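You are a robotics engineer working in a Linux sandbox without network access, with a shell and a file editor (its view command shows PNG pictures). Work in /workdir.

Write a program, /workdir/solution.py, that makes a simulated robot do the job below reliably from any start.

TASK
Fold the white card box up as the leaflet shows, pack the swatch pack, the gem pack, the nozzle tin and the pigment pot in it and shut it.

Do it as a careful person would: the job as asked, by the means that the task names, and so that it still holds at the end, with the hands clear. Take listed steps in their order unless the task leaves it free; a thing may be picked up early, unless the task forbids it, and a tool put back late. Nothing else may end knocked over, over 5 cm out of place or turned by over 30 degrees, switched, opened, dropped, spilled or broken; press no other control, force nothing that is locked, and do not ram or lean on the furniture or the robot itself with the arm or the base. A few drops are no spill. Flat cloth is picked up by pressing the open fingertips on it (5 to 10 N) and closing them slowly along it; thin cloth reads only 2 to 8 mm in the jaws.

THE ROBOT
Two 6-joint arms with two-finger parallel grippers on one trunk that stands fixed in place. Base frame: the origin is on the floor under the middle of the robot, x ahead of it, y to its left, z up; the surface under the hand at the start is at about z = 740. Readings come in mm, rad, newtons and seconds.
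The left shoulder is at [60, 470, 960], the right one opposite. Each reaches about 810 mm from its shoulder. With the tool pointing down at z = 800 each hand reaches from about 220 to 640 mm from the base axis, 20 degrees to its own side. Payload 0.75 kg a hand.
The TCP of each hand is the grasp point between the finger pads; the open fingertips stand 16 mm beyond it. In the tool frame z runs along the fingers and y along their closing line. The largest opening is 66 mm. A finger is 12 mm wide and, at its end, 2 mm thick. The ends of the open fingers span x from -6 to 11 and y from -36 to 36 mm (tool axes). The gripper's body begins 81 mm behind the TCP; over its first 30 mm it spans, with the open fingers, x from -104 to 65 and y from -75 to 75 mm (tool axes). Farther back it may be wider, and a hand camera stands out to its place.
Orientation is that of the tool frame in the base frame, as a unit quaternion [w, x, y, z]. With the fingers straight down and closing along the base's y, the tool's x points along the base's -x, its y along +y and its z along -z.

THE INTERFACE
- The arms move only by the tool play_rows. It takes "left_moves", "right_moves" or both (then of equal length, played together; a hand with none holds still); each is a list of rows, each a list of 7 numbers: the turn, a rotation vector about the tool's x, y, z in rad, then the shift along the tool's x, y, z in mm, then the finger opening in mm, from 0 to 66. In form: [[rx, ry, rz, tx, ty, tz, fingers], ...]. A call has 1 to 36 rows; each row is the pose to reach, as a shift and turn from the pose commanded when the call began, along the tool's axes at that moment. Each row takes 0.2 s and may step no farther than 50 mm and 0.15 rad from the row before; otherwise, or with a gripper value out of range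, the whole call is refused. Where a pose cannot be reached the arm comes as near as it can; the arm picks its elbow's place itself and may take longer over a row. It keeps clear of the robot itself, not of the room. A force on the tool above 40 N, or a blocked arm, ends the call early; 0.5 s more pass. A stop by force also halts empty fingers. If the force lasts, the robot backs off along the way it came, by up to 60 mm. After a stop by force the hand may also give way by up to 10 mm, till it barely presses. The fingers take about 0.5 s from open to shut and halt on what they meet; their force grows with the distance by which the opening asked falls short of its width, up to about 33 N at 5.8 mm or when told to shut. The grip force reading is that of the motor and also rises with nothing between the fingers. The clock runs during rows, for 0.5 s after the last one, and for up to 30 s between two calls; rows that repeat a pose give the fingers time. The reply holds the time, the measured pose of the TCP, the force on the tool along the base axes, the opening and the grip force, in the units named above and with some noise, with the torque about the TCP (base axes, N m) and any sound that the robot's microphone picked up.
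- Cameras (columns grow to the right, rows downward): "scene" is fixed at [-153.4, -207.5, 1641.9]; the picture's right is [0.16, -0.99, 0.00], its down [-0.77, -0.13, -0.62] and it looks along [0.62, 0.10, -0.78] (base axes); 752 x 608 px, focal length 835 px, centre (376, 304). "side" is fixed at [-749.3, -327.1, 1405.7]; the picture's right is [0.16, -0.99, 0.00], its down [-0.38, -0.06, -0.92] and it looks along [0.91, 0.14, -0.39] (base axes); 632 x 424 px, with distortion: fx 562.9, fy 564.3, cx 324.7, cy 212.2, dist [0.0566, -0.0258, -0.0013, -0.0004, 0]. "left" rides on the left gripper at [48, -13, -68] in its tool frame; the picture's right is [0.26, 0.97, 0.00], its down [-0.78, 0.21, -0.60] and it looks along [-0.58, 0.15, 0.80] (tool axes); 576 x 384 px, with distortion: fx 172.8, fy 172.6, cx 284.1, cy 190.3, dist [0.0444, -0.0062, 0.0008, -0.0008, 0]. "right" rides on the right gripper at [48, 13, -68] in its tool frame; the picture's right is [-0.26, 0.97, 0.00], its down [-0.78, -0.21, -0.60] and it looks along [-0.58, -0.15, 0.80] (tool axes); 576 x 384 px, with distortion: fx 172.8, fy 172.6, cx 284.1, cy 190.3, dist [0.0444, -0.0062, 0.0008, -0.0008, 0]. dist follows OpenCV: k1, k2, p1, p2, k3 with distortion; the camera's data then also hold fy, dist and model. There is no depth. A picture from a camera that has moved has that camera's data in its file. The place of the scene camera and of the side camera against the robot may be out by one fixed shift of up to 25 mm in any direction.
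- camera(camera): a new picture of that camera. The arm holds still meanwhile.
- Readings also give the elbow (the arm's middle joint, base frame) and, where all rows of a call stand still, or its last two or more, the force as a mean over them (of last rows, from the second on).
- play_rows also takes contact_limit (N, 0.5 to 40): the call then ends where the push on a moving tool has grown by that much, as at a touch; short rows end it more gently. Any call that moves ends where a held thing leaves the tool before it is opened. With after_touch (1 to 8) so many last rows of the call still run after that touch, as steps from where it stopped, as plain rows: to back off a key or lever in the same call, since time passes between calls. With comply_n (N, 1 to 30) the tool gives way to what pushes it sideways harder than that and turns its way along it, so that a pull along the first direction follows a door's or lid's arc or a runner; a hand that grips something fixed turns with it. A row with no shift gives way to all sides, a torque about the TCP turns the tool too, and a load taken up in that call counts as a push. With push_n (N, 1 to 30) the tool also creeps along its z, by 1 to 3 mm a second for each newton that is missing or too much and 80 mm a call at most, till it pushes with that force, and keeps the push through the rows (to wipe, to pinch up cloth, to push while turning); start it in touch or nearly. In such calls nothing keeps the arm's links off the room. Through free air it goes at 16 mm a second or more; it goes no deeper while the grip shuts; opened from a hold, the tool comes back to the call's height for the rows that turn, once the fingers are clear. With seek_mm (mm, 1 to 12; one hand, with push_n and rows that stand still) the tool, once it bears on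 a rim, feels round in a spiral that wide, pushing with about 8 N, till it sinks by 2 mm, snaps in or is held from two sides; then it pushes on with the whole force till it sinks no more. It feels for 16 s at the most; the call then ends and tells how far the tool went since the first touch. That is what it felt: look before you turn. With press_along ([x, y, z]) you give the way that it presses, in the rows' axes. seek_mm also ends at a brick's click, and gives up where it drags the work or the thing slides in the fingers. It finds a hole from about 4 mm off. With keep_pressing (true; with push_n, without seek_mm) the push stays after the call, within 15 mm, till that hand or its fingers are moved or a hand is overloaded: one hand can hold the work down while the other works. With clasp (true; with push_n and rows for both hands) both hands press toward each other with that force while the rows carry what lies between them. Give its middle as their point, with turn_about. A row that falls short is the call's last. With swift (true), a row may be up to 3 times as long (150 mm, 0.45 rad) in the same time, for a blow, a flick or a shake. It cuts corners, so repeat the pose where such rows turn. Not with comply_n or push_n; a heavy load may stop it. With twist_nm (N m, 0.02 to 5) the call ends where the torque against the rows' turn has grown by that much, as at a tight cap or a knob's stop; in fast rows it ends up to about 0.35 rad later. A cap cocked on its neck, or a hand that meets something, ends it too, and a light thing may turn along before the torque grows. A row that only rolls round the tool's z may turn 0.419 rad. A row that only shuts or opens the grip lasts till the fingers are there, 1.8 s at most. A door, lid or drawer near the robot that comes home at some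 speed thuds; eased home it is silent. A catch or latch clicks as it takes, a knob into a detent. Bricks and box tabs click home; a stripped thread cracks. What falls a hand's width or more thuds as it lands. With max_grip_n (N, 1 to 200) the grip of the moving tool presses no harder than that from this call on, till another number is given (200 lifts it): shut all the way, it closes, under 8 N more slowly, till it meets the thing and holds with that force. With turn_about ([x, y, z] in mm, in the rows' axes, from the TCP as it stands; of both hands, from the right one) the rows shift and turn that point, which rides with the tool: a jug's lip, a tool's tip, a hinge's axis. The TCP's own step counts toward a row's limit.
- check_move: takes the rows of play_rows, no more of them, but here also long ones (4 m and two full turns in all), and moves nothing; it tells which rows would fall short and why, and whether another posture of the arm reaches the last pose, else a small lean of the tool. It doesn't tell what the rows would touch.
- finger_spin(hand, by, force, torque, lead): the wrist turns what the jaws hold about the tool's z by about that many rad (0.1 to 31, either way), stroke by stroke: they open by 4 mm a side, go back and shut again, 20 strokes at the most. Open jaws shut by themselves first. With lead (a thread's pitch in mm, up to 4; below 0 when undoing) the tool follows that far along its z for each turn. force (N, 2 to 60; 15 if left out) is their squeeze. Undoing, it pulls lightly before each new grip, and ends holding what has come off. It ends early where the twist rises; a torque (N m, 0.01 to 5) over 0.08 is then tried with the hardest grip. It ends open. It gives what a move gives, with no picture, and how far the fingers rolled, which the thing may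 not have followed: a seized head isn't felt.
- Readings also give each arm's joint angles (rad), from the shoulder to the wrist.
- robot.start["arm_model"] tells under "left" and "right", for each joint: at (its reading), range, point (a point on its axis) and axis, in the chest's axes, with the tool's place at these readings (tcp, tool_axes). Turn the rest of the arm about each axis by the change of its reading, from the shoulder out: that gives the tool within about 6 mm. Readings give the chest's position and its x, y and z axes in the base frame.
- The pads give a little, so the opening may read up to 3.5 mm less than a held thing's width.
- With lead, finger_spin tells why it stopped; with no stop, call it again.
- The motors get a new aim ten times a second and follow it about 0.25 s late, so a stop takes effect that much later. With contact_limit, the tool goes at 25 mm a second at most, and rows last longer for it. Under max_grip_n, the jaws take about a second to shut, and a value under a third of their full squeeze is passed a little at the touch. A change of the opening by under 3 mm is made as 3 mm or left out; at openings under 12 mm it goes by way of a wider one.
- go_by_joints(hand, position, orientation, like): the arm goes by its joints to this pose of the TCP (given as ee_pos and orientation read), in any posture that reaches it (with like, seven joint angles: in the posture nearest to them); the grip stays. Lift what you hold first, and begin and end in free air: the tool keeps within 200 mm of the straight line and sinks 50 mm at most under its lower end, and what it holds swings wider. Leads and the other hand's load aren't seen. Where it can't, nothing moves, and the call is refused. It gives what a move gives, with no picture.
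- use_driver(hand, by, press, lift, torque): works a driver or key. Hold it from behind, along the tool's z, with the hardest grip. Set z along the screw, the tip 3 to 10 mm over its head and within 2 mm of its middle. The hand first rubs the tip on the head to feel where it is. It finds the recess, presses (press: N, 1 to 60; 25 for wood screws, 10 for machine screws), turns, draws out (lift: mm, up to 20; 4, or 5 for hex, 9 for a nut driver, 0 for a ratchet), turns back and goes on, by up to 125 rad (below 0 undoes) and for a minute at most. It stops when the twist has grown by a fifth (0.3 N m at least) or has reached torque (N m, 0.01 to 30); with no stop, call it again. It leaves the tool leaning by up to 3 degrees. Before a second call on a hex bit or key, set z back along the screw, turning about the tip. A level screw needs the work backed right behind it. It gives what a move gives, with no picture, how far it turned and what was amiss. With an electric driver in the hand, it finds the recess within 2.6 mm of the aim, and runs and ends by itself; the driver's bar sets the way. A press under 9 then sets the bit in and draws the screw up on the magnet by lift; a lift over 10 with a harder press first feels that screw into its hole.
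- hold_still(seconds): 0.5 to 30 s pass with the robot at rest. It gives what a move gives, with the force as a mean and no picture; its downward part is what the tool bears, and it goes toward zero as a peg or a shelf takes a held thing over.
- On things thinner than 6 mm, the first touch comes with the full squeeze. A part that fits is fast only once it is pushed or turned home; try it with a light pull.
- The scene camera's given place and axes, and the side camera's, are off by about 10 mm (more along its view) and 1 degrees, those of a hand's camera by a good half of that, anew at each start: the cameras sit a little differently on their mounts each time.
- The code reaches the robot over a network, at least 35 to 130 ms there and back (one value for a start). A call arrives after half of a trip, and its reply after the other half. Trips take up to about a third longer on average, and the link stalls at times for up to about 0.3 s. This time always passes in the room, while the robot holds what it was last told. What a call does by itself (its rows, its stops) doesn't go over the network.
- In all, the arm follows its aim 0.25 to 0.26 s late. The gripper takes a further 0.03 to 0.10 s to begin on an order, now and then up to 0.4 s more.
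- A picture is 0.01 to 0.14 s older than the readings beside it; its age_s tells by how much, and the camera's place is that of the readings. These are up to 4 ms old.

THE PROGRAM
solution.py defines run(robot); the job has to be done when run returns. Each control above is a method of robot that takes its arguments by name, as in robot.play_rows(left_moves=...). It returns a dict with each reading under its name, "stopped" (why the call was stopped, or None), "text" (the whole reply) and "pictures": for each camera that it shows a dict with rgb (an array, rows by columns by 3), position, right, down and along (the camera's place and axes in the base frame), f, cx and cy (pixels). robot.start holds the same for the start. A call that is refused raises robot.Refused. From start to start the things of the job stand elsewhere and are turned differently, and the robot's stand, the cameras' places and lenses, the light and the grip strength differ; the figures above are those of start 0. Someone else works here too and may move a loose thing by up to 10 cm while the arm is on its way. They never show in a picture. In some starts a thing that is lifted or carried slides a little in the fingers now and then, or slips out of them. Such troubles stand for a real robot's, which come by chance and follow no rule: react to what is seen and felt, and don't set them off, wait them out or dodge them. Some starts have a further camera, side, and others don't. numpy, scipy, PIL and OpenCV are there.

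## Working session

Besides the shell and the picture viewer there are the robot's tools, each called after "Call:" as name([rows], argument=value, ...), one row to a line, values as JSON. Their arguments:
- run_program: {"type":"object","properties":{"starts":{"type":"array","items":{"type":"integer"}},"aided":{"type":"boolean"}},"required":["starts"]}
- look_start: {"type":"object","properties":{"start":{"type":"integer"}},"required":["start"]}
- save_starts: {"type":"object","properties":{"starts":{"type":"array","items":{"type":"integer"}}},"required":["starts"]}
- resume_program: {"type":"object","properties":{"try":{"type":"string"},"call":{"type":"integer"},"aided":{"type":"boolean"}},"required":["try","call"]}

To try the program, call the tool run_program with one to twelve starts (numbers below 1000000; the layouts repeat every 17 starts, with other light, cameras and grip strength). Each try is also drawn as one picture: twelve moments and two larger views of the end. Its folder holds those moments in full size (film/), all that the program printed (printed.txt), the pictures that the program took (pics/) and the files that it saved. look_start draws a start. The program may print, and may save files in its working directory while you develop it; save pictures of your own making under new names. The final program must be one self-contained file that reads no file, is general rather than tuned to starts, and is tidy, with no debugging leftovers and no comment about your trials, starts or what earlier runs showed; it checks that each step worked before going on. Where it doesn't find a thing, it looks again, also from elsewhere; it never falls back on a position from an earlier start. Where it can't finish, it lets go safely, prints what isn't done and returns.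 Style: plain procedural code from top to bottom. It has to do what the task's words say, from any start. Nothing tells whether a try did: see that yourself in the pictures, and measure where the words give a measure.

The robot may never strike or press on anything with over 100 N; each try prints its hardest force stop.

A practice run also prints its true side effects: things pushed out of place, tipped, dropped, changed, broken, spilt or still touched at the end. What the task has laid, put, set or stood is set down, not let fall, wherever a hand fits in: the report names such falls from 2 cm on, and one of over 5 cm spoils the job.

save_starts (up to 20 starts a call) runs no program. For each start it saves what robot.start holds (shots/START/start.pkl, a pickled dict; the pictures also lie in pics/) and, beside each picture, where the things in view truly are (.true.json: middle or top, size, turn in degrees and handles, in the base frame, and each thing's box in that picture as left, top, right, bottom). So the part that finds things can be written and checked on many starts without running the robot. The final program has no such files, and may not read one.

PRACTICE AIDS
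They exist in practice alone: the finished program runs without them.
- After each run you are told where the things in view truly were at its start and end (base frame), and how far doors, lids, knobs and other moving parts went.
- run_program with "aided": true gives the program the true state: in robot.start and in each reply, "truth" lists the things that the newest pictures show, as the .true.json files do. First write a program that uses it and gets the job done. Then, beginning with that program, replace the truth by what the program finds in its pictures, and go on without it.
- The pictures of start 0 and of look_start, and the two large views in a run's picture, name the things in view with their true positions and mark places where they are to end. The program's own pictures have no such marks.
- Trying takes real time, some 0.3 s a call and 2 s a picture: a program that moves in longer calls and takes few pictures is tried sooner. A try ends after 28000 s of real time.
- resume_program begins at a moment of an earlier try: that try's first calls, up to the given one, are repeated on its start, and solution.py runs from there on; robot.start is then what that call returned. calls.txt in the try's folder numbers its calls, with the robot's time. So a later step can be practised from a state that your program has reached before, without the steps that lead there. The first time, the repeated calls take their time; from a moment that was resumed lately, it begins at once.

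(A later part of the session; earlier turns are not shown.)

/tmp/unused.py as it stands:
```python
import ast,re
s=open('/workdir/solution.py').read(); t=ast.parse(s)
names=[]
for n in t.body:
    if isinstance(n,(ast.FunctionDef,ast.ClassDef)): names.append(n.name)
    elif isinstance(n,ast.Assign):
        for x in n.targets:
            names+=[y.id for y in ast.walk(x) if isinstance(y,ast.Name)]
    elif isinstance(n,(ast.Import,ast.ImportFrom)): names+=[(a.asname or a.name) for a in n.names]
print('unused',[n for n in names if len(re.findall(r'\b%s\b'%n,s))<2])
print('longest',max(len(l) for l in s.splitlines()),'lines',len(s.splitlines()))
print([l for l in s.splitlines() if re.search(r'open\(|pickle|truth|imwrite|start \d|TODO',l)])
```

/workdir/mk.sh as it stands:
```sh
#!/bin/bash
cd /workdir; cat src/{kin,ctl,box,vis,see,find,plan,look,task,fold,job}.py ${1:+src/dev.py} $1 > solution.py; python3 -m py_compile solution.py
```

Call:
resume_program(try="091_start123", call=665, aided=true)

```text
start 123: the program ran to its end; ended at 1718 s after 215 calls; force stops 0; side effects: none; picture: runs/108_start123/film.png
truly, at the start (base frame, mm): white card box middle [304.0, -179.0, 741.0], turned 167.0 degrees; swatch pack middle [544.0, -46.0, 750.0], turned -107.0 degrees; white card box inside top [304.0, -181.0, 743.0], turned 167.0 degrees; gem pack middle [692.0, 160.0, 750.0], turned -146.0 degrees; nozzle tin middle [382.0, 65.0, 750.0], turned -130.0 degrees; pigment pot middle [536.0, 91.0, 751.0], turned 39.0 degrees; white card box left side middle [414.0, -205.0, 741.0], turned to -0.0 degrees (shut 90.0, open 0.0); white card box left front ear middle [437.0, -105.0, 741.0], turned to -0.0 degrees (shut 90.0, open 0.0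); white card box front wall middle [327.0, -79.0, 741.0], turned to -0.0 degrees (shut 90.0, open 0.0); white card box left back ear middle [391.0, -304.0, 741.0], turned to 0.0 degrees (shut 90.0, open 0.0); white card box back wall middle [281.0, -280.0, 741.0], turned to -0.0 degrees (shut 90.0, open 0.0); white card box wall top middle [334.0, -49.0, 741.0], turned to -0.0 degrees (shut 90.0, open 0.0); white card box inner wall middle [341.0, -21.0, 741.0], turned to -0.0 degrees (shut 90.0, open 0.0); white card box right side middle [194.0, -154.0, 741.0], turned to 0.0 degrees (shut 90.0, open 0.0); white card box right front ear middle [217.0, -54.0, 741.0], turned to -0.0 degrees (shut 90.0, open 0.0); white card box right back ear middle [171.0, -254.0, 741.0], turned to 0.0 degrees (shut 90.0, open 0.0)
truly, at the end (base frame, mm): white card box middle [402.0, -3.0, 741.0], turned 174.0 degrees; swatch pack middle [366.0, -28.0, 753.0], turned 85.0 degrees; white card box inside top [402.0, -5.0, 743.0], turned 174.0 degrees; gem pack middle [433.0, -41.0, 753.0], turned 85.0 degrees; nozzle tin middle [439.0, 20.0, 753.0], turned -112.0 degrees; pigment pot middle [374.0, 34.0, 754.0], turned -167.0 degrees; box leaflet middle [579.0, -480.0, 873.0], turned -134.0 degrees; white card box wall top middle [409.0, 70.0, 794.0], turned to 93.7 degrees (shut 90.0, open 0.0); white card box right front ear middle [352.0, 75.0, 768.0], turned to 89.6 degrees (shut 90.0, open 0.0); white card box back wall middle [395.0, -81.0, 768.0], turned to 87.7 degrees (shut 90.0, open 0.0); white card box right back ear middle [338.0, -71.0, 768.0], turned to 89.5 degrees (shut 90.0, open 0.0); white card box front wall middle [410.0, 73.0, 768.0], turned to 89.5 degrees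 (shut 90.0, open 0.0)
truly, parts that move: white card box left side turns from 90 (shut) to 0 (open) degrees: -0 at the start, -0 to 141.7 on the way, 89.8 at the end; white card box left front ear turns from 90 (shut) to 0 (open) degrees: -0 at the start, -14.7 to 163.7 on the way, 89.6 at the end; white card box front wall turns from 90 (shut) to 0 (open) degrees: -0 at the start, -0.1 to 94.4 on the way, 89.5 at the end; white card box left back ear turns from 90 (shut) to 0 (open) degrees: 0 at the start, -14.7 to 162.3 on the way, 90 at the end; white card box back wall turns from 90 (shut) to 0 (open) degrees: -0 at the start, -0.1 to 90.5 on the way, 87.7 at the end; white card box wall top turns from 90 (shut) to 0 (open) degrees: -0 at the start, -0 to 94.9 on the way, 93.7 at the end; white card box inner wall turns from 90 (shut) to 0 (open) degrees: -0 at the start, -0.1 to 123.7 on the way, 85.5 at the end; white card box right side turns from 90 (shut) to 0 (open) degrees: 0 at the start, 0 to 142.9 on the way, 89.8 at the end
  [880] end: 402,-3,741,84,0 F+=89 B+=89 fw=89 top=93 bw=87
```

```bash
cd /workdir && ./mk.sh && python3 /tmp/unused.py; cut -c1-200 runs/108_start123/out.txt; diff old/solution_105.py solution.py | grep -c '^[<>]'; awk 'length>160' solution.py | wc -l
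```

```text
unused []
longest 162 lines 2102
[]
from ('091_start123', 665) step 7
  [665] carry_item swatch pack
    hover r ['-6,-3:0'] to 365,-54,743
    look[683] n1 399,-27,85 err 1,-2,0 S+=89/90 S-=89/90 B+=90/90 B-=93/92 fw=90/90 top=86/91 in=93/88 bw=19/21 W+=86/87 W-=90/90
  [684] packed one: 398,-25,741,85,0 S+=89 S-=89 B+=90 B-=92 fw=89 top=90 in=88 bw=21 W+=86 W-=89
goal 402,-10,85
  [684] slide_leg 
    look[698] n1 402,-14,85 err 1,-3,-1 top=86/91 bw=17/18 flap=66/66
  [699] slid: 401,-11,741,86,0 S+=89 S-=89 B+=90 B-=92 top=90 bw=17 lid=-1 W+=86 W-=89 flap=65
  [699] carry_item gem pack
    hover l ['2,-3:0'] to 500,158,740
  [715] carry_item gem pack
    hover l ['1,-2:0'] to 431,-49,743
    look[734] n1 402,-14,85 err 1,-3,-1 top=86/91
  [734] carry_item nozzle tin
    hover l ['1,-2'] to 436,12,743
    look[754] n1 402,-14,85 err 1,-3,0 top=86/91
  [754] carry_item pigment pot
    hover l ['2,-2'] to 374,23,743
    look[777] n1 402,-14,85 err 1,-3,0 top=86/91
  [778] packed: 401,-11,741,85,0 S+=89 S-=89 B+=90 B-=92 top=90 bw=17 lid=-1 W+=86 W-=89 flap=65
  [778] slide_leg 
    look[792] n1 406,-18,84 err 2,-3,0 top=86/91
  [792] slide_leg 
    look[806] n1 407,-24,83 err 1,-4,-1 top=86/91
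  [807] slid: 406,-20,741,84,0 S+=89 S-=89 B+=90 B-=92 top=90 bw=18 W+=86 W-=89 flap=65
  [807] slide_leg 
    look[819] n1 405,-10,84 err 1,-3,0 top=86/91
  [820] slid back: 404,-7,741,84,0 S+=89 S-=89 B+=90 B-=92 top=90 bw=19 W+=86 W-=89 flap=65
swa 1,-6:-1 gem 2,-2:2 noz 1,-4 pig 3,-2
  [820] shut_lid 
    look[866] n2 404,-6,84 err 2,-3,0 F+=89/90 F-=89/90 B+=77/90 top=86/94 in=93/86 lid=91/91 W+=106/88 flap=74/89
  [866] press_lid 
    look[878] n2 405,-7,84 err 3,-4,0 B+=80/90 top=86/94 in=93/86 bw=90/88 lid=87/93 W-=97/90 flap=80/86
  [880] end: 402,-3,741,84,0 F+=89 B+=89 fw=89 top=93 bw=87
88
1
```

```bash
cd /workdir && diff old/solution_105.py solution.py; awk 'length>158 {print NR": "length}' solution.py
```

```text
1159a1160,1165
> def study(name):
>     """Look at an item from as near as a hand gets."""
>     for o in viewpoints(apply(S.items[name], ITEMS[name]), (15, 30, 45))[:1]:
>         note_items(view_from(o), [name])
> 
> 
1278a1285,1316
> def turn_item(name):
>     """Push one end of a pack that lies crosswise away with the fingertips, so that its other end comes round toward the arm."""
>     (half, side, _), at, options = ITEMS[name].max(0), S.items[name], []
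>     dots = np.concatenate([raised_dots(), room_dots(name)])
>     for h, end in product(SIDE, () if is_round(name) else (1, -1)):
>         out, pivot = unit((at[:3, 3] - shoulder(h)) * [1, 1, 0]), np.array([-45 * end, 0, 0])
>         F = at @ pose(rz(np.pi * (out @ at[:3, 1] < 0)), [0, 0, 0])
>         turned = [F @ pose(R, pivot - R @ pivot) for R in map(rz, end * np.linspace(0, 0.45, 4))]
>         spots = [apply(T, [end * (half - 9), -side - gap, z]) for T, gap, z in [(F, 17, 75), (F, 17, 9)] + [(T, 4, 9) for T in turned]]
>         P = apply(turned[-1], ITEMS[name])
>         if abs(out @ F[:3, 0]) < 0.6 and on_table(P).min() > -10 and cKDTree(dots).query(P)[0].min() > 8:
>             turns = [rz(np.arctan2(-out[0], out[1])) @ stance(tilt, 0, flip) for tilt, flip in product((20, 30, 35, 40, 45), (1, -1))]
>             options += [option(h, [pose(R, p - R @ TIP) for p in spots], 0, -3 * abs(out @ turned[-1][:3, 0]), goal=turned[-1]) for R in turns]
>     for o in ranked(options, dots)[:1]:
>         park(OTHER[o.hand])
>         travel(o.hand, o.T[0], 0)
>         arrive(o)
>         move(o.hand, o.T[1:], 3)
>         move(o.hand, o.T[[2, 0]], 10)
>         S.items[name] = o.goal
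> 
> 
> def plan_anyhow(name, plan):
>     """A plan for an item; where none fits, the item is first looked at from close by and, if that does not help, turned."""
>     for remedy in (study, turn_item, study):
>         try:
>             return plan()
>         except Trouble:
>             remedy(name)
>     return plan()
> 
> 
1282c1320
<         o, before = plan(), S.items[name]
---
>         o, before = plan_anyhow(name, plan), S.items[name]
1336,1337c1374,1375
< def free_places(name, keep_off, nearer=0.0):
<     """Poses on the bare table for an item, clear of the points given and of all other things, also of where these last lay."""
---
> def free_places(name, keep_off, nearer=0.0, shared=False):
>     """Poses on the table for an item, in reach of one hand or of both, clear of the points given and of where other things lie or last lay."""
1344c1382
<         far = np.linalg.norm((spots - shoulder(h))[:, :2], axis=1)
---
>         far = np.max([np.linalg.norm((spots - shoulder(g))[:, :2], axis=1) for g in (SIDE if shared else [h])], 0)
1353c1391,1392
<     """Set aside the items that lie where the box is to stand or to pass, if may be also clear of where it is to go later."""
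---
>     """Set aside the items that lie where the box is to stand or to pass, if may be also clear of where it is to go later.
>     A hand that has no room for an item passes it on to the other by way of the flat card."""
1358c1397,1398
<             return free_places(name, ever) + [(T, cost + 2) for T, cost in free_places(name, soon) * bool(later)]
---
>             choices = (free_places(name, ever), free_places(name, soon) * bool(later), free_places(name, np.r_[raised_dots(), S.leaflet], shared=True))
>             return [(T, cost + more) for choice, more in zip(choices, (0, 2, 7)) for T, cost in choice]
1370c1410
<     """Put an item into its place in the box, by way of a handier place where one grip will not do."""
---
>     """Put an item into its place in the box; where one grip will not do, first bring it and, if need be, the box to a handier place."""
1377,1380c1417,1427
<     try:
<         plan_carry(name, slot())
<     except Trouble:
<         return carry_item(name, lambda: free_places(name, box_dots(), 100))
---
> 
>     def direct():
>         try:
>             return plan_carry(name, slot())
>         except Trouble:
>             return None
>     if not direct():
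>         carry_item(name, lambda: free_places(name, box_dots(), 100))
>         for place in [] if direct() else standing_places()[:1]:
>             slide(place)
>         return
1394a1442,1446
> def lid_flat():
>     """Whether a second hand can press on the lid, without which the box can be shifted but not turned."""
>     return bool(S.ang['back wall'] < 6)
> 
> 
1397c1449
<     step[2] = (step[2] + np.pi) % (2 * np.pi) - np.pi
---
>     step[2] = ((step[2] + np.pi) % (2 * np.pi) - np.pi) * lid_flat()
1402c1454
<     """For poses of the box, how far it keeps from the leaflet and the walls, and how far its base lies within the table."""
---
>     """For poses of the box, how far it keeps from the leaflet and the walls, and how far the part of its base that bears a hand lies within the table."""
1406c1458,1459
<     return np.minimum(cKDTree(S.leaflet).query(P)[0].min(1), walls), on_table(carry(T, prism(SQUARE * [55, 80], 0))).min(1)
---
>     base = prism(SQUARE * ([55, 80] if lid_flat() else [55, 45]), 0)
>     return np.minimum(cKDTree(S.leaflet).query(P)[0].min(1), walls), on_table(carry(T, base)).min(1)
1411c1464,1465
<     places = np.array([[*HANDY + [x, y, np.radians(a)], S.B[2, 3]] for x, y, a in product(range(-70, 41, 10), range(-105, 61, 15), range(-36, 37, 6))])
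---
>     turns = np.radians(range(-36, 37, 6)) if lid_flat() else [place_of(S.B)[2] - HANDY[2]]
>     places = np.array([[*HANDY + step, S.B[2, 3]] for step in product(range(-70, 41, 10), range(-105, 61, 15), turns)])
1421c1475
<     on_lid = [(u, v, CARD) for u in (-215, -170) for v in (-30, 0, 30)] * bool(S.ang['back wall'] < 6)
---
>     on_lid = [(u, v, CARD) for u in (-215, -170) for v in (-30, 0, 30)]
1488c1542
<         places = standing_places()
---
>         places = [place_of(S.B)] + standing_places()
786: 159
826: 162
987: 160
1474: 159
```

```bash
cd /workdir && cp solution.py old/solution_109.py && rm -rf old/src17 && cp -r src old/src17 && grep -c "pickle\|truth\|open(" solution.py
```

```text
0
```

Call:
run_program(starts=[185,186,187,188,189,190,191,192,193,194,195,196])

```text
start 185: the program ran to its end; ended at 1747 s after 875 calls; force stops 1, the hardest at 40 N; side effects: none; picture: runs/109_start185/film.png
truly, at the start (base frame, mm): white card box middle [344.0, -46.0, 741.0], turned 159.0 degrees; swatch pack middle [460.0, 326.0, 750.0], turned 59.0 degrees; white card box inside top [344.0, -48.0, 743.0], turned 159.0 degrees; gem pack middle [286.0, 392.0, 750.0], turned 149.0 degrees; nozzle tin middle [339.0, 286.0, 750.0], turned -130.0 degrees; pigment pot middle [245.0, 239.0, 751.0], turned -39.0 degrees; white card box right side middle [239.0, -6.0, 741.0], turned to -0.0 degrees (shut 90.0, open 0.0); white card box right front ear middle [275.0, 90.0, 741.0], turned to -0.0 degrees (shut 90.0, open 0.0); white card box front wall middle [381.0, 50.0, 741.0], turned to -0.0 degrees (shut 90.0, open 0.0); white card box wall top middle [392.0, 78.0, 741.0], turned to -0.0 degrees (shut 90.0, open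 0.0); white card box inner wall middle [402.0, 106.0, 741.0], turned to -0.0 degrees (shut 90.0, open 0.0); white card box right back ear middle [202.0, -102.0, 741.0], turned to 0.0 degrees (shut 90.0, open 0.0); white card box back wall middle [308.0, -143.0, 741.0], turned to -0.0 degrees (shut 90.0, open 0.0); white card box left front ear middle [487.0, 9.0, 741.0], turned to -0.0 degrees (shut 90.0, open 0.0); white card box left side middle [450.0, -87.0, 741.0], turned to -0.0 degrees (shut 90.0, open 0.0); white card box left back ear middle [414.0, -182.0, 741.0], turned to 0.0 degrees (shut 90.0, open 0.0)
truly, at the end (base frame, mm): white card box middle [389.0, 23.0, 741.0], turned -169.0 degrees; swatch pack middle [361.0, -12.0, 753.0], turned -79.0 degrees; white card box inside top [389.0, 22.0, 743.0], turned -169.0 degrees; gem pack middle [426.0, -6.0, 753.0], turned -79.0 degrees; nozzle tin middle [415.0, 55.0, 753.0], turned 33.0 degrees; pigment pot middle [351.0, 53.0, 754.0], turned -134.0 degrees; white card box wall top middle [374.0, 95.0, 794.0], turned to 91.3 degrees (shut 90.0, open 0.0); white card box front wall middle [374.0, 99.0, 768.0], turned to 89.5 degrees (shut 90.0, open 0.0); white card box inner wall middle [375.0, 92.0, 768.0], turned to 87.9 degrees (shut 90.0, open 0.0); white card box right front ear middle [318.0, 84.0, 768.0], turned to 89.6 degrees (shut 90.0, open 0.0); white card box lid flap middle [376.0, 87.0, 770.0], turned to 86.8 degrees (shut 90.0, open 0.0); white card box left front ear middle [431.0, 106.0, 768.0], turned to 89.6 degrees (shut 90.0, open 0.0)
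truly, parts that move: white card box right side turns from 90 (shut) to 0 (open) degrees: -0 at the start, -0 to 138.6 on the way, 89.5 at the end; white card box right front ear turns from 90 (shut) to 0 (open) degrees: -0 at the start, -8.1 to 158.1 on the way, 89.6 at the end; white card box front wall turns from 90 (shut) to 0 (open) degrees: -0 at the start, -0.1 to 94.2 on the way, 89.5 at the end; white card box wall top turns from 90 (shut) to 0 (open) degrees: -0 at the start, -0.1 to 92.6 on the way, 91.3 at the end; white card box inner wall turns from 90 (shut) to 0 (open) degrees: -0 at the start, -0.1 to 120.9 on the way, 87.9 at the end; white card box right back ear turns from 90 (shut) to 0 (open) degrees: 0 at the start, -8 to 155.2 on the way, 89.5 at the end; white card box back wall turns from 90 (shut) to 0 (open) degrees: -0 at the start, -1.1 to 90.5 on the way, 87.8 at the end; white card box left front ear turns from 90 (shut) to 0 (open) degrees: -0 at the start, -11 to 159.6 on the way, 89.6 at the end
Trying again: the jaws have lost the edge of the left side
Trying again: the jaws have lost the edge of the left side
Trying again: stopped in row 12 (right hand): the force on the tool passed its limit at 40 N (the readings are from after the stop); the commanded pose is now the measured one
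Trying again: stopped in row 8 (left hand): the held thing left the tool; the commanded pose is now the measured one
The box is folded, packed and shut.

start 186: the program ran to its end; ended at 1557 s after 788 calls; force stops 0; side effects: none; picture: runs/109_start186/film.png
truly, at the start (base frame, mm): white card box middle [436.0, -70.0, 741.0], turned 174.0 degrees; swatch pack middle [414.0, 391.0, 750.0], turned -36.0 degrees; white card box inside top [435.0, -71.0, 743.0], turned 174.0 degrees; gem pack middle [484.0, 255.0, 750.0], turned 94.0 degrees; nozzle tin middle [304.0, 198.0, 750.0], turned -73.0 degrees; pigment pot middle [379.0, 287.0, 751.0], turned 8.0 degrees; white card box right side middle [323.0, -59.0, 741.0], turned to -0.0 degrees (shut 90.0, open 0.0); white card box right front ear middle [333.0, 43.0, 741.0], turned to -0.0 degrees (shut 90.0, open 0.0); white card box front wall middle [446.0, 33.0, 741.0], turned to -0.0 degrees (shut 90.0, open 0.0); white card box wall top middle [448.0, 63.0, 741.0], turned to -0.0 degrees (shut 90.0, open 0.0); white card box inner wall middle [451.0, 92.0, 741.0], turned to -0.0 degrees (shut 90.0, open 0.0); white card box right back ear middle [313.0, -161.0, 741.0], turned to 0.0 degrees (shut 90.0, open 0.0); white card box back wall middle [426.0, -172.0, 741.0], turned to -0.0 degrees (shut 90.0, open 0.0); white card box left side middle [548.0, -81.0, 741.0], turned to -0.0 degrees (shut 90.0, open 0.0); white card box left front ear middle [558.0, 22.0, 741.0], turned to -0.0 degrees (shut 90.0, open 0.0); white card box left back ear middle [538.0, -183.0, 741.0], turned to 0.0 degrees (shut 90.0, open 0.0)
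truly, at the end (base frame, mm): white card box middle [388.0, 5.0, 741.0], turned 178.0 degrees; swatch pack middle [357.0, -24.0, 753.0], turned 88.0 degrees; white card box inside top [388.0, 3.0, 743.0], turned 178.0 degrees; gem pack middle [420.0, -32.0, 753.0], turned -86.0 degrees; nozzle tin middle [423.0, 33.0, 753.0], turned 0.0 degrees; pigment pot middle [358.0, 40.0, 754.0], turned 102.0 degrees; white card box wall top middle [391.0, 79.0, 794.0], turned to 92.9 degrees (shut 90.0, open 0.0); white card box right front ear middle [334.0, 81.0, 768.0], turned to 89.6 degrees (shut 90.0, open 0.0); white card box front wall middle [391.0, 82.0, 768.0], turned to 89.5 degrees (shut 90.0, open 0.0); white card box inner wall middle [391.0, 75.0, 768.0], turned to 86.4 degrees (shut 90.0, open 0.0); white card box right back ear middle [328.0, -66.0, 768.0], turned to 89.5 degrees (shut 90.0, open 0.0); white card box back wall middle [385.0, -73.0, 768.0], turned to 87.6 degrees (shut 90.0, open 0.0); white card box lid flap middle [391.0, 70.0, 771.0], turned to 86.7 degrees (shut 90.0, open 0.0)
truly, parts that move: white card box right side turns from 90 (shut) to 0 (open) degrees: -0 at the start, -0 to 141.7 on the way, 89.7 at the end; white card box right front ear turns from 90 (shut) to 0 (open) degrees: -0 at the start, -14.6 to 160 on the way, 89.6 at the end; white card box front wall turns from 90 (shut) to 0 (open) degrees: -0 at the start, -0.1 to 90.7 on the way, 89.5 at the end; white card box wall top turns from 90 (shut) to 0 (open) degrees: -0 at the start, -0 to 94.3 on the way, 92.9 at the end; white card box inner wall turns from 90 (shut) to 0 (open) degrees: -0 at the start, -0.1 to 127.4 on the way, 86.4 at the end; white card box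 right back ear turns from 90 (shut) to 0 (open) degrees: 0 at the start, -14.6 to 152.4 on the way, 89.5 at the end; white card box back wall turns from 90 (shut) to 0 (open) degrees: -0 at the start, -0.1 to 90.5 on the way, 87.6 at the end; white card box left side turns from 90 (shut) to 0 (open) degrees: -0 at the start, -0 to 141.9 on the way, 89.7 at the end
The box is folded, packed and shut.

start 187: the program ran to its end; ended at 1681 s after 863 calls; force stops 1, the hardest at 40 N; side effects: none; picture: runs/109_start187/film.png
truly, at the start (base frame, mm): white card box middle [376.0, -154.0, 741.0], turned 130.0 degrees; swatch pack middle [675.0, -155.0, 750.0], turned 0.0 degrees; white card box inside top [374.0, -155.0, 743.0], turned 130.0 degrees; gem pack middle [556.0, 192.0, 750.0], turned 32.0 degrees; nozzle tin middle [426.0, 114.0, 750.0], turned -16.0 degrees; pigment pot middle [614.0, 122.0, 751.0], turned 143.0 degrees; white card box back wall middle [296.0, -220.0, 741.0], turned to -0.0 degrees (shut 90.0, open 0.0); white card box left side middle [448.0, -241.0, 741.0], turned to -0.0 degrees (shut 90.0, open 0.0); white card box left back ear middle [369.0, -307.0, 741.0], turned to 0.0 degrees (shut 90.0, open 0.0); white card box front wall middle [455.0, -88.0, 741.0], turned to -0.0 degrees (shut 90.0, open 0.0); white card box right side middle [303.0, -67.0, 741.0], turned to -0.0 degrees (shut 90.0, open 0.0); white card box right back ear middle [225.0, -133.0, 741.0], turned to 0.0 degrees (shut 90.0, open 0.0); white card box left front ear middle [527.0, -176.0, 741.0], turned to -0.0 degrees (shut 90.0, open 0.0); white card box wall top middle [478.0, -69.0, 741.0], turned to -0.0 degrees (shut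 90.0, open 0.0); white card box lid middle [221.0, -283.0, 741.0], turned to 0.0 degrees (shut 90.0, open 0.0); white card box left lid wing middle [284.0, -364.0, 741.0], turned to 0.0 degrees (shut 90.0, open 0.0)
truly, at the end (base frame, mm): white card box middle [402.0, 42.0, 741.0], turned 177.0 degrees; swatch pack middle [367.0, 15.0, 753.0], turned 87.0 degrees; white card box inside top [402.0, 40.0, 743.0], turned 177.0 degrees; gem pack middle [429.0, 6.0, 753.0], turned -90.0 degrees; nozzle tin middle [433.0, 69.0, 753.0], turned 16.0 degrees; pigment pot middle [371.0, 76.0, 754.0], turned -116.0 degrees; box leaflet middle [524.0, -460.0, 873.0], turned -154.0 degrees; white card box wall top middle [406.0, 115.0, 794.0], turned to 93.4 degrees (shut 90.0, open 0.0); white card box right front ear middle [348.0, 118.0, 768.0], turned to 89.6 degrees (shut 90.0, open 0.0); white card box front wall middle [406.0, 119.0, 768.0], turned to 89.5 degrees (shut 90.0, open 0.0); white card box inner wall middle [406.0, 112.0, 768.0], turned to 85.8 degrees (shut 90.0, open 0.0); white card box lid flap middle [405.0, 107.0, 769.0], turned to 86.0 degrees (shut 90.0, open 0.0); white card box left front ear middle [463.0, 113.0, 768.0], turned to 89.6 degrees (shut 90.0, open 0.0)
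truly, parts that move: white card box back wall turns from 90 (shut) to 0 (open) degrees: -0 at the start, -0.1 to 90.5 on the way, 87.7 at the end; white card box left side turns from 90 (shut) to 0 (open) degrees: -0 at the start, -0 to 142 on the way, 89.8 at the end; white card box left back ear turns from 90 (shut) to 0 (open) degrees: 0 at the start, -15.5 to 159 on the way, 89.5 at the end; white card box front wall turns from 90 (shut) to 0 (open) degrees: -0 at the start, -0.1 to 90.7 on the way, 89.5 at the end; white card box right side turns from 90 (shut) to 0 (open) degrees: -0 at the start, -0 to 144.1 on the way, 89.8 at the end; white card box right back ear turns from 90 (shut) to 0 (open) degrees: 0 at the start, -21.7 to 152.7 on the way, 89.5 at the end; white card box left front ear turns from 90 (shut) to 0 (open) degrees: -0 at the start, -15.6 to 161.4 on the way, 89.6 at the end; white card box wall top turns from 90 (shut) to 0 (open) degrees: -0 at the start, -0 to 94.8 on the way, 93.4 at the end
Trying again: stopped in row 9 (left hand): the force on the tool passed its limit at 40 N (the readings are from after the stop); the commanded pose is now the measured one
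The box is folded, packed and shut.

start 188: the program ran to its end; ended at 1659 s after 826 calls; force stops 0; side effects: none; picture: runs/109_start188/film.png
truly, at the start (base frame, mm): white card box middle [295.0, -124.0, 741.0], turned 122.0 degrees; swatch pack middle [549.0, 33.0, 750.0], turned -81.0 degrees; white card box inside top [294.0, -125.0, 743.0], turned 122.0 degrees; gem pack middle [694.0, 204.0, 750.0], turned -44.0 degrees; nozzle tin middle [624.0, 91.0, 750.0], turned 75.0 degrees; pigment pot middle [484.0, 101.0, 751.0], turned -91.0 degrees; white card box right front ear middle [322.0, 26.0, 741.0], turned to -0.0 degrees (shut 90.0, open 0.0); white card box inner wall middle [433.0, -38.0, 741.0], turned to -0.0 degrees (shut 90.0, open 0.0); white card box left side middle [356.0, -220.0, 741.0], turned to -0.0 degrees (shut 90.0, open 0.0); white card box wall top middle [408.0, -53.0, 741.0], turned to -0.0 degrees (shut 90.0, open 0.0); white card box back wall middle [208.0, -179.0, 741.0], turned to -0.0 degrees (shut 90.0, open 0.0); white card box front wall middle [383.0, -69.0, 741.0], turned to -0.0 degrees (shut 90.0, open 0.0); white card box left back ear middle [269.0, -274.0, 741.0], turned to 0.0 degrees (shut 90.0, open 0.0); white card box left front ear middle [442.0, -165.0, 741.0], turned to -0.0 degrees (shut 90.0, open 0.0); white card box right side middle [235.0, -28.0, 741.0], turned to -0.0 degrees (shut 90.0, open 0.0); white card box right back ear middle [148.0, -83.0, 741.0], turned to 0.0 degrees (shut 90.0, open 0.0)
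truly, at the end (base frame, mm): white card box middle [410.0, 29.0, 741.0], turned 169.0 degrees; swatch pack middle [372.0, 7.0, 753.0], turned 79.0 degrees; white card box inside top [409.0, 28.0, 743.0], turned 169.0 degrees; gem pack middle [434.0, -11.0, 753.0], turned -101.0 degrees; nozzle tin middle [444.0, 53.0, 753.0], turned -30.0 degrees; pigment pot middle [384.0, 68.0, 754.0], turned -94.0 degrees; box leaflet middle [564.0, -345.0, 873.0], turned -142.0 degrees; white card box wall top middle [424.0, 101.0, 794.0], turned to 90.6 degrees (shut 90.0, open 0.0); white card box right front ear middle [367.0, 112.0, 768.0], turned to 89.6 degrees (shut 90.0, open 0.0); white card box front wall middle [424.0, 105.0, 768.0], turned to 89.5 degrees (shut 90.0, open 0.0); white card box inner wall middle [423.0, 98.0, 768.0], turned to 88.6 degrees (shut 90.0, open 0.0); white card box lid flap middle [422.0, 93.0, 770.0], turned to 86.4 degrees (shut 90.0, open 0.0)
truly, parts that move: white card box right front ear turns from 90 (shut) to 0 (open) degrees: -0 at the start, -16 to 160.1 on the way, 89.6 at the end; white card box inner wall turns from 90 (shut) to 0 (open) degrees: -0 at the start, -0 to 124.4 on the way, 88.6 at the end; white card box left side turns from 90 (shut) to 0 (open) degrees: -0 at the start, -0 to 141.8 on the way, 89.4 at the end; white card box wall top turns from 90 (shut) to 0 (open) degrees: -0 at the start, -0 to 92 on the way, 90.6 at the end; white card box back wall turns from 90 (shut) to 0 (open) degrees: -0 at the start, -0.1 to 90.5 on the way, 87.7 at the end; white card box front wall turns from 90 (shut) to 0 (open) degrees: -0 at the start, -0.1 to 93.1 on the way, 89.5 at the end; white card box left back ear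 turns from 90 (shut) to 0 (open) degrees: 0 at the start, -12 to 158.8 on the way, 89.4 at the end; white card box left front ear turns from 90 (shut) to 0 (open) degrees: -0 at the start, -11.9 to 165.3 on the way, 89.6 at the end
Trying again: the jaws have lost the edge of the right side
The box is folded, packed and shut.

start 189: the program ran to its end; ended at 1534 s after 783 calls; force stops 2, the hardest at 40 N; side effects: none; picture: runs/109_start189/film.png
truly, at the start (base frame, mm): white card box middle [333.0, -16.0, 741.0], turned -174.0 degrees; swatch pack middle [479.0, 303.0, 750.0], turned 127.0 degrees; white card box inside top [334.0, -17.0, 743.0], turned -174.0 degrees; gem pack middle [392.0, 244.0, 750.0], turned 106.0 degrees; nozzle tin middle [434.0, 425.0, 750.0], turned 4.0 degrees; pigment pot middle [266.0, 395.0, 751.0], turned -124.0 degrees; white card box front wall middle [324.0, 87.0, 741.0], turned to -0.0 degrees (shut 90.0, open 0.0); white card box right side middle [221.0, -26.0, 741.0], turned to -0.0 degrees (shut 90.0, open 0.0); white card box right front ear middle [211.0, 76.0, 741.0], turned to -0.0 degrees (shut 90.0, open 0.0); white card box wall top middle [321.0, 117.0, 741.0], turned to -0.0 degrees (shut 90.0, open 0.0); white card box inner wall middle [318.0, 146.0, 741.0], turned to -0.0 degrees (shut 90.0, open 0.0); white card box back wall middle [343.0, -118.0, 741.0], turned to -0.0 degrees (shut 90.0, open 0.0); white card box right back ear middle [231.0, -128.0, 741.0], turned to 0.0 degrees (shut 90.0, open 0.0); white card box left side middle [446.0, -5.0, 741.0], turned to -0.0 degrees (shut 90.0, open 0.0); white card box left front ear middle [436.0, 97.0, 741.0],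 turned to -0.0 degrees (shut 90.0, open 0.0); white card box left back ear middle [456.0, -107.0, 741.0], turned to 0.0 degrees (shut 90.0, open 0.0)
truly, at the end (base frame, mm): white card box middle [381.0, 10.0, 741.0], turned -169.0 degrees; swatch pack middle [356.0, -25.0, 753.0], turned -78.0 degrees; white card box inside top [381.0, 9.0, 743.0], turned -169.0 degrees; gem pack middle [421.0, -16.0, 753.0], turned 101.0 degrees; nozzle tin middle [406.0, 44.0, 753.0], turned 90.0 degrees; pigment pot middle [341.0, 42.0, 754.0], turned 163.0 degrees; white card box wall top middle [367.0, 83.0, 794.0], turned to 93.6 degrees (shut 90.0, open 0.0); white card box front wall middle [366.0, 86.0, 768.0], turned to 89.5 degrees (shut 90.0, open 0.0); white card box inner wall middle [367.0, 79.0, 768.0], turned to 85.7 degrees (shut 90.0, open 0.0); white card box left front ear middle [423.0, 94.0, 768.0], turned to 89.6 degrees (shut 90.0, open 0.0); white card box lid flap middle [368.0, 74.0, 771.0], turned to 86.8 degrees (shut 90.0, open 0.0); white card box right front ear middle [311.0, 71.0, 768.0], turned to 89.6 degrees (shut 90.0, open 0.0); white card box right back ear middle [339.0, -73.0, 768.0], turned to 89.5 degrees (shut 90.0, open 0.0)
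truly, parts that move: white card box front wall turns from 90 (shut) to 0 (open) degrees: -0 at the start, -0.1 to 94.9 on the way, 89.5 at the end; white card box right side turns from 90 (shut) to 0 (open) degrees: -0 at the start, -0 to 141.6 on the way, 89.8 at the end; white card box right front ear turns from 90 (shut) to 0 (open) degrees: -0 at the start, -14.5 to 152 on the way, 89.6 at the end; white card box wall top turns from 90 (shut) to 0 (open) degrees: -0 at the start, -0 to 94.9 on the way, 93.6 at the end; white card box inner wall turns from 90 (shut) to 0 (open) degrees: -0 at the start, -0.1 to 123.2 on the way, 85.7 at the end; white card box back wall turns from 90 (shut) to 0 (open) degrees: -0 at the start, -0.5 to 90.5 on the way, 87.6 at the end; white card box right back ear turns from 90 (shut) to 0 (open) degrees: 0 at the start, -14.5 to 156.6 on the way, 89.5 at the end; white card box left side turns from 90 (shut) to 0 (open) degrees: -0 at the start, -0 to 143 on the way, 89.8 at the end
Trying again: stopped in row 1 (left hand): the force on the tool passed its limit at 40 N (the readings are from after the stop); the commanded pose is now the measured one
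Trying again: the jaws have lost the edge of the left lid wing
The box is folded, packed and shut.

start 190: the program ran to its end; ended at 1587 s after 796 calls; force stops 0; side effects: none; picture: runs/109_start190/film.png
truly, at the start (base frame, mm): white card box middle [378.0, -55.0, 741.0], turned 147.0 degrees; swatch pack middle [516.0, 157.0, 750.0], turned 5.0 degrees; white card box inside top [377.0, -57.0, 743.0], turned 147.0 degrees; gem pack middle [369.0, 270.0, 750.0], turned 121.0 degrees; nozzle tin middle [338.0, 360.0, 750.0], turned 124.0 degrees; pigment pot middle [506.0, 284.0, 751.0], turned -110.0 degrees; white card box right side middle [282.0, 6.0, 741.0], turned to -0.0 degrees (shut 90.0, open 0.0); white card box right back ear middle [227.0, -81.0, 741.0], turned to 0.0 degrees (shut 90.0, open 0.0); white card box back wall middle [322.0, -142.0, 741.0], turned to -0.0 degrees (shut 90.0, open 0.0); white card box right front ear middle [338.0, 92.0, 741.0], turned to -0.0 degrees (shut 90.0, open 0.0); white card box front wall middle [433.0, 32.0, 741.0], turned to -0.0 degrees (shut 90.0, open 0.0); white card box right lid wing middle [181.0, -173.0, 741.0], turned to 0.0 degrees (shut 90.0, open 0.0); white card box wall top middle [449.0, 57.0, 741.0], turned to -0.0 degrees (shut 90.0, open 0.0); white card box lid middle [269.0, -225.0, 741.0], turned to -0.0 degrees (shut 90.0, open 0.0); white card box left side middle [473.0, -116.0, 741.0], turned to -0.0 degrees (shut 90.0, open 0.0); white card box inner wall middle [465.0, 82.0, 741.0], turned to -0.0 degrees (shut 90.0, open 0.0)
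truly, at the end (base frame, mm): white card box middle [412.0, 8.0, 741.0], turned -173.0 degrees; swatch pack middle [384.0, -23.0, 753.0], turned -83.0 degrees; white card box inside top [413.0, 7.0, 743.0], turned -173.0 degrees; gem pack middle [449.0, -22.0, 753.0], turned -83.0 degrees; pigment pot middle [374.0, 41.0, 754.0], turned -124.0 degrees; white card box wall top middle [403.0, 81.0, 794.0], turned to 91.6 degrees (shut 90.0, open 0.0); white card box right front ear middle [346.0, 74.0, 768.0], turned to 89.6 degrees (shut 90.0, open 0.0); white card box front wall middle [403.0, 85.0, 768.0], turned to 89.5 degrees (shut 90.0, open 0.0); white card box right back ear middle [365.0, -72.0, 768.0], turned to 89.5 degrees (shut 90.0, open 0.0); white card box inner wall middle [404.0, 78.0, 768.0], turned to 87.7 degrees (shut 90.0, open 0.0); white card box lid flap middle [404.0, 73.0, 769.0], turned to 86.3 degrees (shut 90.0, open 0.0)
truly, parts that move: white card box right side turns from 90 (shut) to 0 (open) degrees: -0 at the start, -0 to 137.3 on the way, 89.5 at the end; white card box right back ear turns from 90 (shut) to 0 (open) degrees: 0 at the start, -5.4 to 158.5 on the way, 89.5 at the end; white card box back wall turns from 90 (shut) to 0 (open) degrees: -0 at the start, -0.5 to 90.5 on the way, 87.6 at the end; white card box right front ear turns from 90 (shut) to 0 (open) degrees: -0 at the start, -5.4 to 149.9 on the way, 89.6 at the end; white card box front wall turns from 90 (shut) to 0 (open) degrees: -0 at the start, -0.1 to 94 on the way, 89.5 at the end; white card box right lid wing turns from 90 (shut) to 0 (open) degrees: 0 at the start, 0 to 162.5 on the way, 92.5 at the end; white card box wall top turns from 90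 (shut) to 0 (open) degrees: -0 at the start, -0 to 92.9 on the way, 91.6 at the end; white card box lid turns from 90 (shut) to 0 (open) degrees: -0 at the start, -0 to 93.5 on the way, 93.5 at the end
Trying again: the jaws have lost the edge of the left lid wing
The box is folded, packed and shut.

start 191: the program ran to its end; ended at 1665 s after 836 calls; force stops 0; side effects: none; picture: runs/109_start191/film.png
truly, at the start (base frame, mm): white card box middle [304.0, -179.0, 741.0], turned 167.0 degrees; swatch pack middle [544.0, -46.0, 750.0], turned -107.0 degrees; white card box inside top [304.0, -181.0, 743.0], turned 167.0 degrees; gem pack middle [692.0, 160.0, 750.0], turned -146.0 degrees; nozzle tin middle [382.0, 65.0, 750.0], turned -130.0 degrees; pigment pot middle [536.0, 91.0, 751.0], turned 39.0 degrees; white card box front wall middle [327.0, -79.0, 741.0], turned to -0.0 degrees (shut 90.0, open 0.0); white card box wall top middle [334.0, -49.0, 741.0], turned to -0.0 degrees (shut 90.0, open 0.0); white card box left side middle [414.0, -205.0, 741.0], turned to -0.0 degrees (shut 90.0, open 0.0); white card box left front ear middle [437.0, -105.0, 741.0], turned to -0.0 degrees (shut 90.0, open 0.0); white card box inner wall middle [341.0, -21.0, 741.0], turned to -0.0 degrees (shut 90.0, open 0.0); white card box right side middle [194.0, -154.0, 741.0], turned to 0.0 degrees (shut 90.0, open 0.0); white card box right front ear middle [217.0, -54.0, 741.0], turned to -0.0 degrees (shut 90.0, open 0.0); white card box back wall middle [281.0, -280.0, 741.0], turned to -0.0 degrees (shut 90.0, open 0.0); white card box left back ear middle [391.0, -304.0, 741.0], turned to 0.0 degrees (shut 90.0, open 0.0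); white card box right back ear middle [171.0, -254.0, 741.0], turned to 0.0 degrees (shut 90.0, open 0.0)
truly, at the end (base frame, mm): white card box middle [399.0, -28.0, 741.0], turned -177.0 degrees; swatch pack middle [367.0, -60.0, 753.0], turned 93.0 degrees; white card box inside top [399.0, -29.0, 743.0], turned -177.0 degrees; gem pack middle [433.0, -62.0, 753.0], turned 94.0 degrees; nozzle tin middle [426.0, 4.0, 753.0], turned -128.0 degrees; pigment pot middle [363.0, 5.0, 754.0], turned -3.0 degrees; box leaflet middle [579.0, -480.0, 873.0], turned -134.0 degrees; white card box back wall middle [403.0, -105.0, 768.0], turned to 87.7 degrees (shut 90.0, open 0.0); white card box wall top middle [395.0, 46.0, 794.0], turned to 93.6 degrees (shut 90.0, open 0.0); white card box left back ear middle [460.0, -98.0, 768.0], turned to 89.5 degrees (shut 90.0, open 0.0)
truly, parts that move: white card box front wall turns from 90 (shut) to 0 (open) degrees: -0 at the start, -0.2 to 91.5 on the way, 89.5 at the end; white card box wall top turns from 90 (shut) to 0 (open) degrees: -0 at the start, -0 to 94.9 on the way, 93.6 at the end; white card box left side turns from 90 (shut) to 0 (open) degrees: -0 at the start, -0 to 143 on the way, 89.8 at the end; white card box left front ear turns from 90 (shut) to 0 (open) degrees: -0 at the start, -13.8 to 163.1 on the way, 89.6 at the end; white card box inner wall turns from 90 (shut) to 0 (open) degrees: -0 at the start, -0.3 to 123 on the way, 85.6 at the end; white card box right side turns from 90 (shut) to 0 (open) degrees: 0 at the start, 0 to 143.7 on the way, 89.8 at the end; white card box right front ear turns from 90 (shut) to 0 (open) degrees: -0 at the start, -20.2 to 154.8 on the way, 89.6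 at the end; white card box back wall turns from 90 (shut) to 0 (open) degrees: -0 at the start, -0.6 to 90.5 on the way, 87.7 at the end
The box is folded, packed and shut.

start 192: the program ran to its end; ended at 1554 s after 773 calls; force stops 0; side effects: none; picture: runs/109_start192/film.png
truly, at the start (base frame, mm): white card box middle [487.0, -49.0, 741.0], turned -165.0 degrees; swatch pack middle [616.0, 344.0, 750.0], turned 20.0 degrees; white card box inside top [487.0, -51.0, 743.0], turned -165.0 degrees; gem pack middle [427.0, 211.0, 750.0], turned -109.0 degrees; nozzle tin middle [299.0, 229.0, 750.0], turned -21.0 degrees; pigment pot middle [395.0, 324.0, 751.0], turned -162.0 degrees; white card box right front ear middle [351.0, 20.0, 741.0], turned to -0.0 degrees (shut 90.0, open 0.0); white card box right side middle [378.0, -79.0, 741.0], turned to -0.0 degrees (shut 90.0, open 0.0); white card box front wall middle [460.0, 50.0, 741.0], turned to -0.0 degrees (shut 90.0, open 0.0); white card box right back ear middle [404.0, -178.0, 741.0], turned to 0.0 degrees (shut 90.0, open 0.0); white card box wall top middle [452.0, 79.0, 741.0], turned to -0.0 degrees (shut 90.0, open 0.0); white card box inner wall middle [445.0, 108.0, 741.0], turned to -0.0 degrees (shut 90.0, open 0.0); white card box back wall middle [514.0, -149.0, 741.0], turned to -0.0 degrees (shut 90.0, open 0.0); white card box right lid wing middle [441.0, -273.0, 741.0], turned to 0.0 degrees (shut 90.0, open 0.0); white card box left front ear middle [569.0, 79.0, 741.0], turned to -0.0 degrees (shut 90.0, open 0.0); white card box left side middle [596.0, -20.0, 741.0], turned to -0.0 degrees (shut 90.0, open 0.0)
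truly, at the end (base frame, mm): white card box middle [406.0, 10.0, 741.0], turned -179.0 degrees; swatch pack middle [372.0, -18.0, 753.0], turned -89.0 degrees; white card box inside top [406.0, 8.0, 743.0], turned -179.0 degrees; gem pack middle [439.0, -24.0, 753.0], turned -88.0 degrees; nozzle tin middle [437.0, 40.0, 753.0], turned 67.0 degrees; pigment pot middle [373.0, 43.0, 754.0], turned -51.0 degrees; white card box wall top middle [405.0, 84.0, 794.0], turned to 93.7 degrees (shut 90.0, open 0.0); white card box right front ear middle [348.0, 83.0, 768.0], turned to 89.6 degrees (shut 90.0, open 0.0); white card box front wall middle [405.0, 87.0, 768.0], turned to 89.5 degrees (shut 90.0, open 0.0); white card box inner wall middle [405.0, 80.0, 768.0], turned to 85.5 degrees (shut 90.0, open 0.0); white card box lid flap middle [405.0, 75.0, 771.0], turned to 86.8 degrees (shut 90.0, open 0.0); white card box right back ear middle [350.0, -64.0, 768.0], turned to 89.5 degrees (shut 90.0, open 0.0)
truly, parts that move: white card box right front ear turns from 90 (shut) to 0 (open) degrees: -0 at the start, -8.4 to 153.8 on the way, 89.6 at the end; white card box right side turns from 90 (shut) to 0 (open) degrees: -0 at the start, -0 to 138.7 on the way, 89.8 at the end; white card box front wall turns from 90 (shut) to 0 (open) degrees: -0 at the start, -0.1 to 95.4 on the way, 89.5 at the end; white card box right back ear turns from 90 (shut) to 0 (open) degrees: 0 at the start, -8.4 to 151.2 on the way, 89.5 at the end; white card box wall top turns from 90 (shut) to 0 (open) degrees: -0 at the start, -0 to 94.9 on the way, 93.7 at the end; white card box inner wall turns from 90 (shut) to 0 (open) degrees: -0 at the start, -0 to 121.9 on the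 way, 85.5 at the end; white card box back wall turns from 90 (shut) to 0 (open) degrees: -0 at the start, -0.1 to 90.5 on the way, 87.5 at the end; white card box right lid wing turns from 90 (shut) to 0 (open) degrees: 0 at the start, 0 to 152 on the way, 88 at the end
The box is folded, packed and shut.

start 193: the program ran to its end; ended at 1597 s after 781 calls; force stops 0; side effects: none; picture: runs/109_start193/film.png
truly, at the start (base frame, mm): white card box middle [343.0, -154.0, 741.0], turned -157.0 degrees; swatch pack middle [240.0, 208.0, 750.0], turned 7.0 degrees; white card box inside top [344.0, -156.0, 743.0], turned -157.0 degrees; gem pack middle [465.0, 202.0, 750.0], turned 71.0 degrees; nozzle tin middle [315.0, 293.0, 750.0], turned 91.0 degrees; pigment pot middle [350.0, 156.0, 751.0], turned 134.0 degrees; white card box front wall middle [304.0, -59.0, 741.0], turned to -0.0 degrees (shut 90.0, open 0.0); white card box wall top middle [292.0, -31.0, 741.0], turned to -0.0 degrees (shut 90.0, open 0.0); white card box left side middle [448.0, -111.0, 741.0], turned to -0.0 degrees (shut 90.0, open 0.0); white card box inner wall middle [281.0, -4.0, 741.0], turned to -0.0 degrees (shut 90.0, open 0.0); white card box left front ear middle [409.0, -16.0, 741.0], turned to -0.0 degrees (shut 90.0, open 0.0); white card box right side middle [239.0, -197.0, 741.0], turned to -0.0 degrees (shut 90.0, open 0.0); white card box right front ear middle [200.0, -103.0, 741.0], turned to -0.0 degrees (shut 90.0, open 0.0); white card box back wall middle [383.0, -249.0, 741.0], turned to -0.0 degrees (shut 90.0, open 0.0); white card box left back ear middle [487.0, -205.0, 741.0], turned to 0.0 degrees (shut 90.0, open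 0.0); white card box right back ear middle [278.0, -292.0, 741.0], turned to 0.0 degrees (shut 90.0, open 0.0)
truly, at the end (base frame, mm): white card box middle [396.0, 3.0, 741.0], turned 177.0 degrees; swatch pack middle [362.0, -23.0, 753.0], turned 87.0 degrees; white card box inside top [396.0, 1.0, 743.0], turned 177.0 degrees; gem pack middle [427.0, -33.0, 753.0], turned 87.0 degrees; nozzle tin middle [428.0, 32.0, 753.0], turned -175.0 degrees; pigment pot middle [364.0, 40.0, 754.0], turned -127.0 degrees; white card box wall top middle [400.0, 77.0, 794.0], turned to 92.8 degrees (shut 90.0, open 0.0); white card box right front ear middle [343.0, 79.0, 768.0], turned to 89.6 degrees (shut 90.0, open 0.0); white card box front wall middle [400.0, 80.0, 768.0], turned to 89.5 degrees (shut 90.0, open 0.0); white card box right back ear middle [335.0, -67.0, 768.0], turned to 89.5 degrees (shut 90.0, open 0.0); white card box inner wall middle [400.0, 73.0, 768.0], turned to 86.4 degrees (shut 90.0, open 0.0); white card box back wall middle [392.0, -74.0, 768.0], turned to 87.7 degrees (shut 90.0, open 0.0); white card box lid flap middle [400.0, 68.0, 770.0], turned to 86.3 degrees (shut 90.0, open 0.0)
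truly, parts that move: white card box front wall turns from 90 (shut) to 0 (open) degrees: -0 at the start, -0.1 to 94.9 on the way, 89.5 at the end; white card box wall top turns from 90 (shut) to 0 (open) degrees: -0 at the start, -0.2 to 94.1 on the way, 92.8 at the end; white card box left side turns from 90 (shut) to 0 (open) degrees: -0 at the start, -0 to 141.5 on the way, 89.7 at the end; white card box inner wall turns from 90 (shut) to 0 (open) degrees: -0 at the start, -0.1 to 121.5 on the way, 86.4 at the end; white card box left front ear turns from 90 (shut) to 0 (open) degrees: -0 at the start, -14.2 to 161.4 on the way, 89.6 at the end; white card box right side turns from 90 (shut) to 0 (open) degrees: -0 at the start, -0 to 142.4 on the way, 89.7 at the end; white card box right front ear turns from 90 (shut) to 0 (open) degrees: -0 at the start, -16 to 150.7 on the way, 89.6 at the end; white card box back wall turns from 90 (shut) to 0 (open) degrees: -0 at the start, -0.1 to 90.5 on the way, 87.7 at the end
Trying again: the jaws have lost the edge of the right lid wing
The box is folded, packed and shut.

start 194: the program ran to its end; ended at 1563 s after 787 calls; force stops 0; side effects: none; picture: runs/109_start194/film.png
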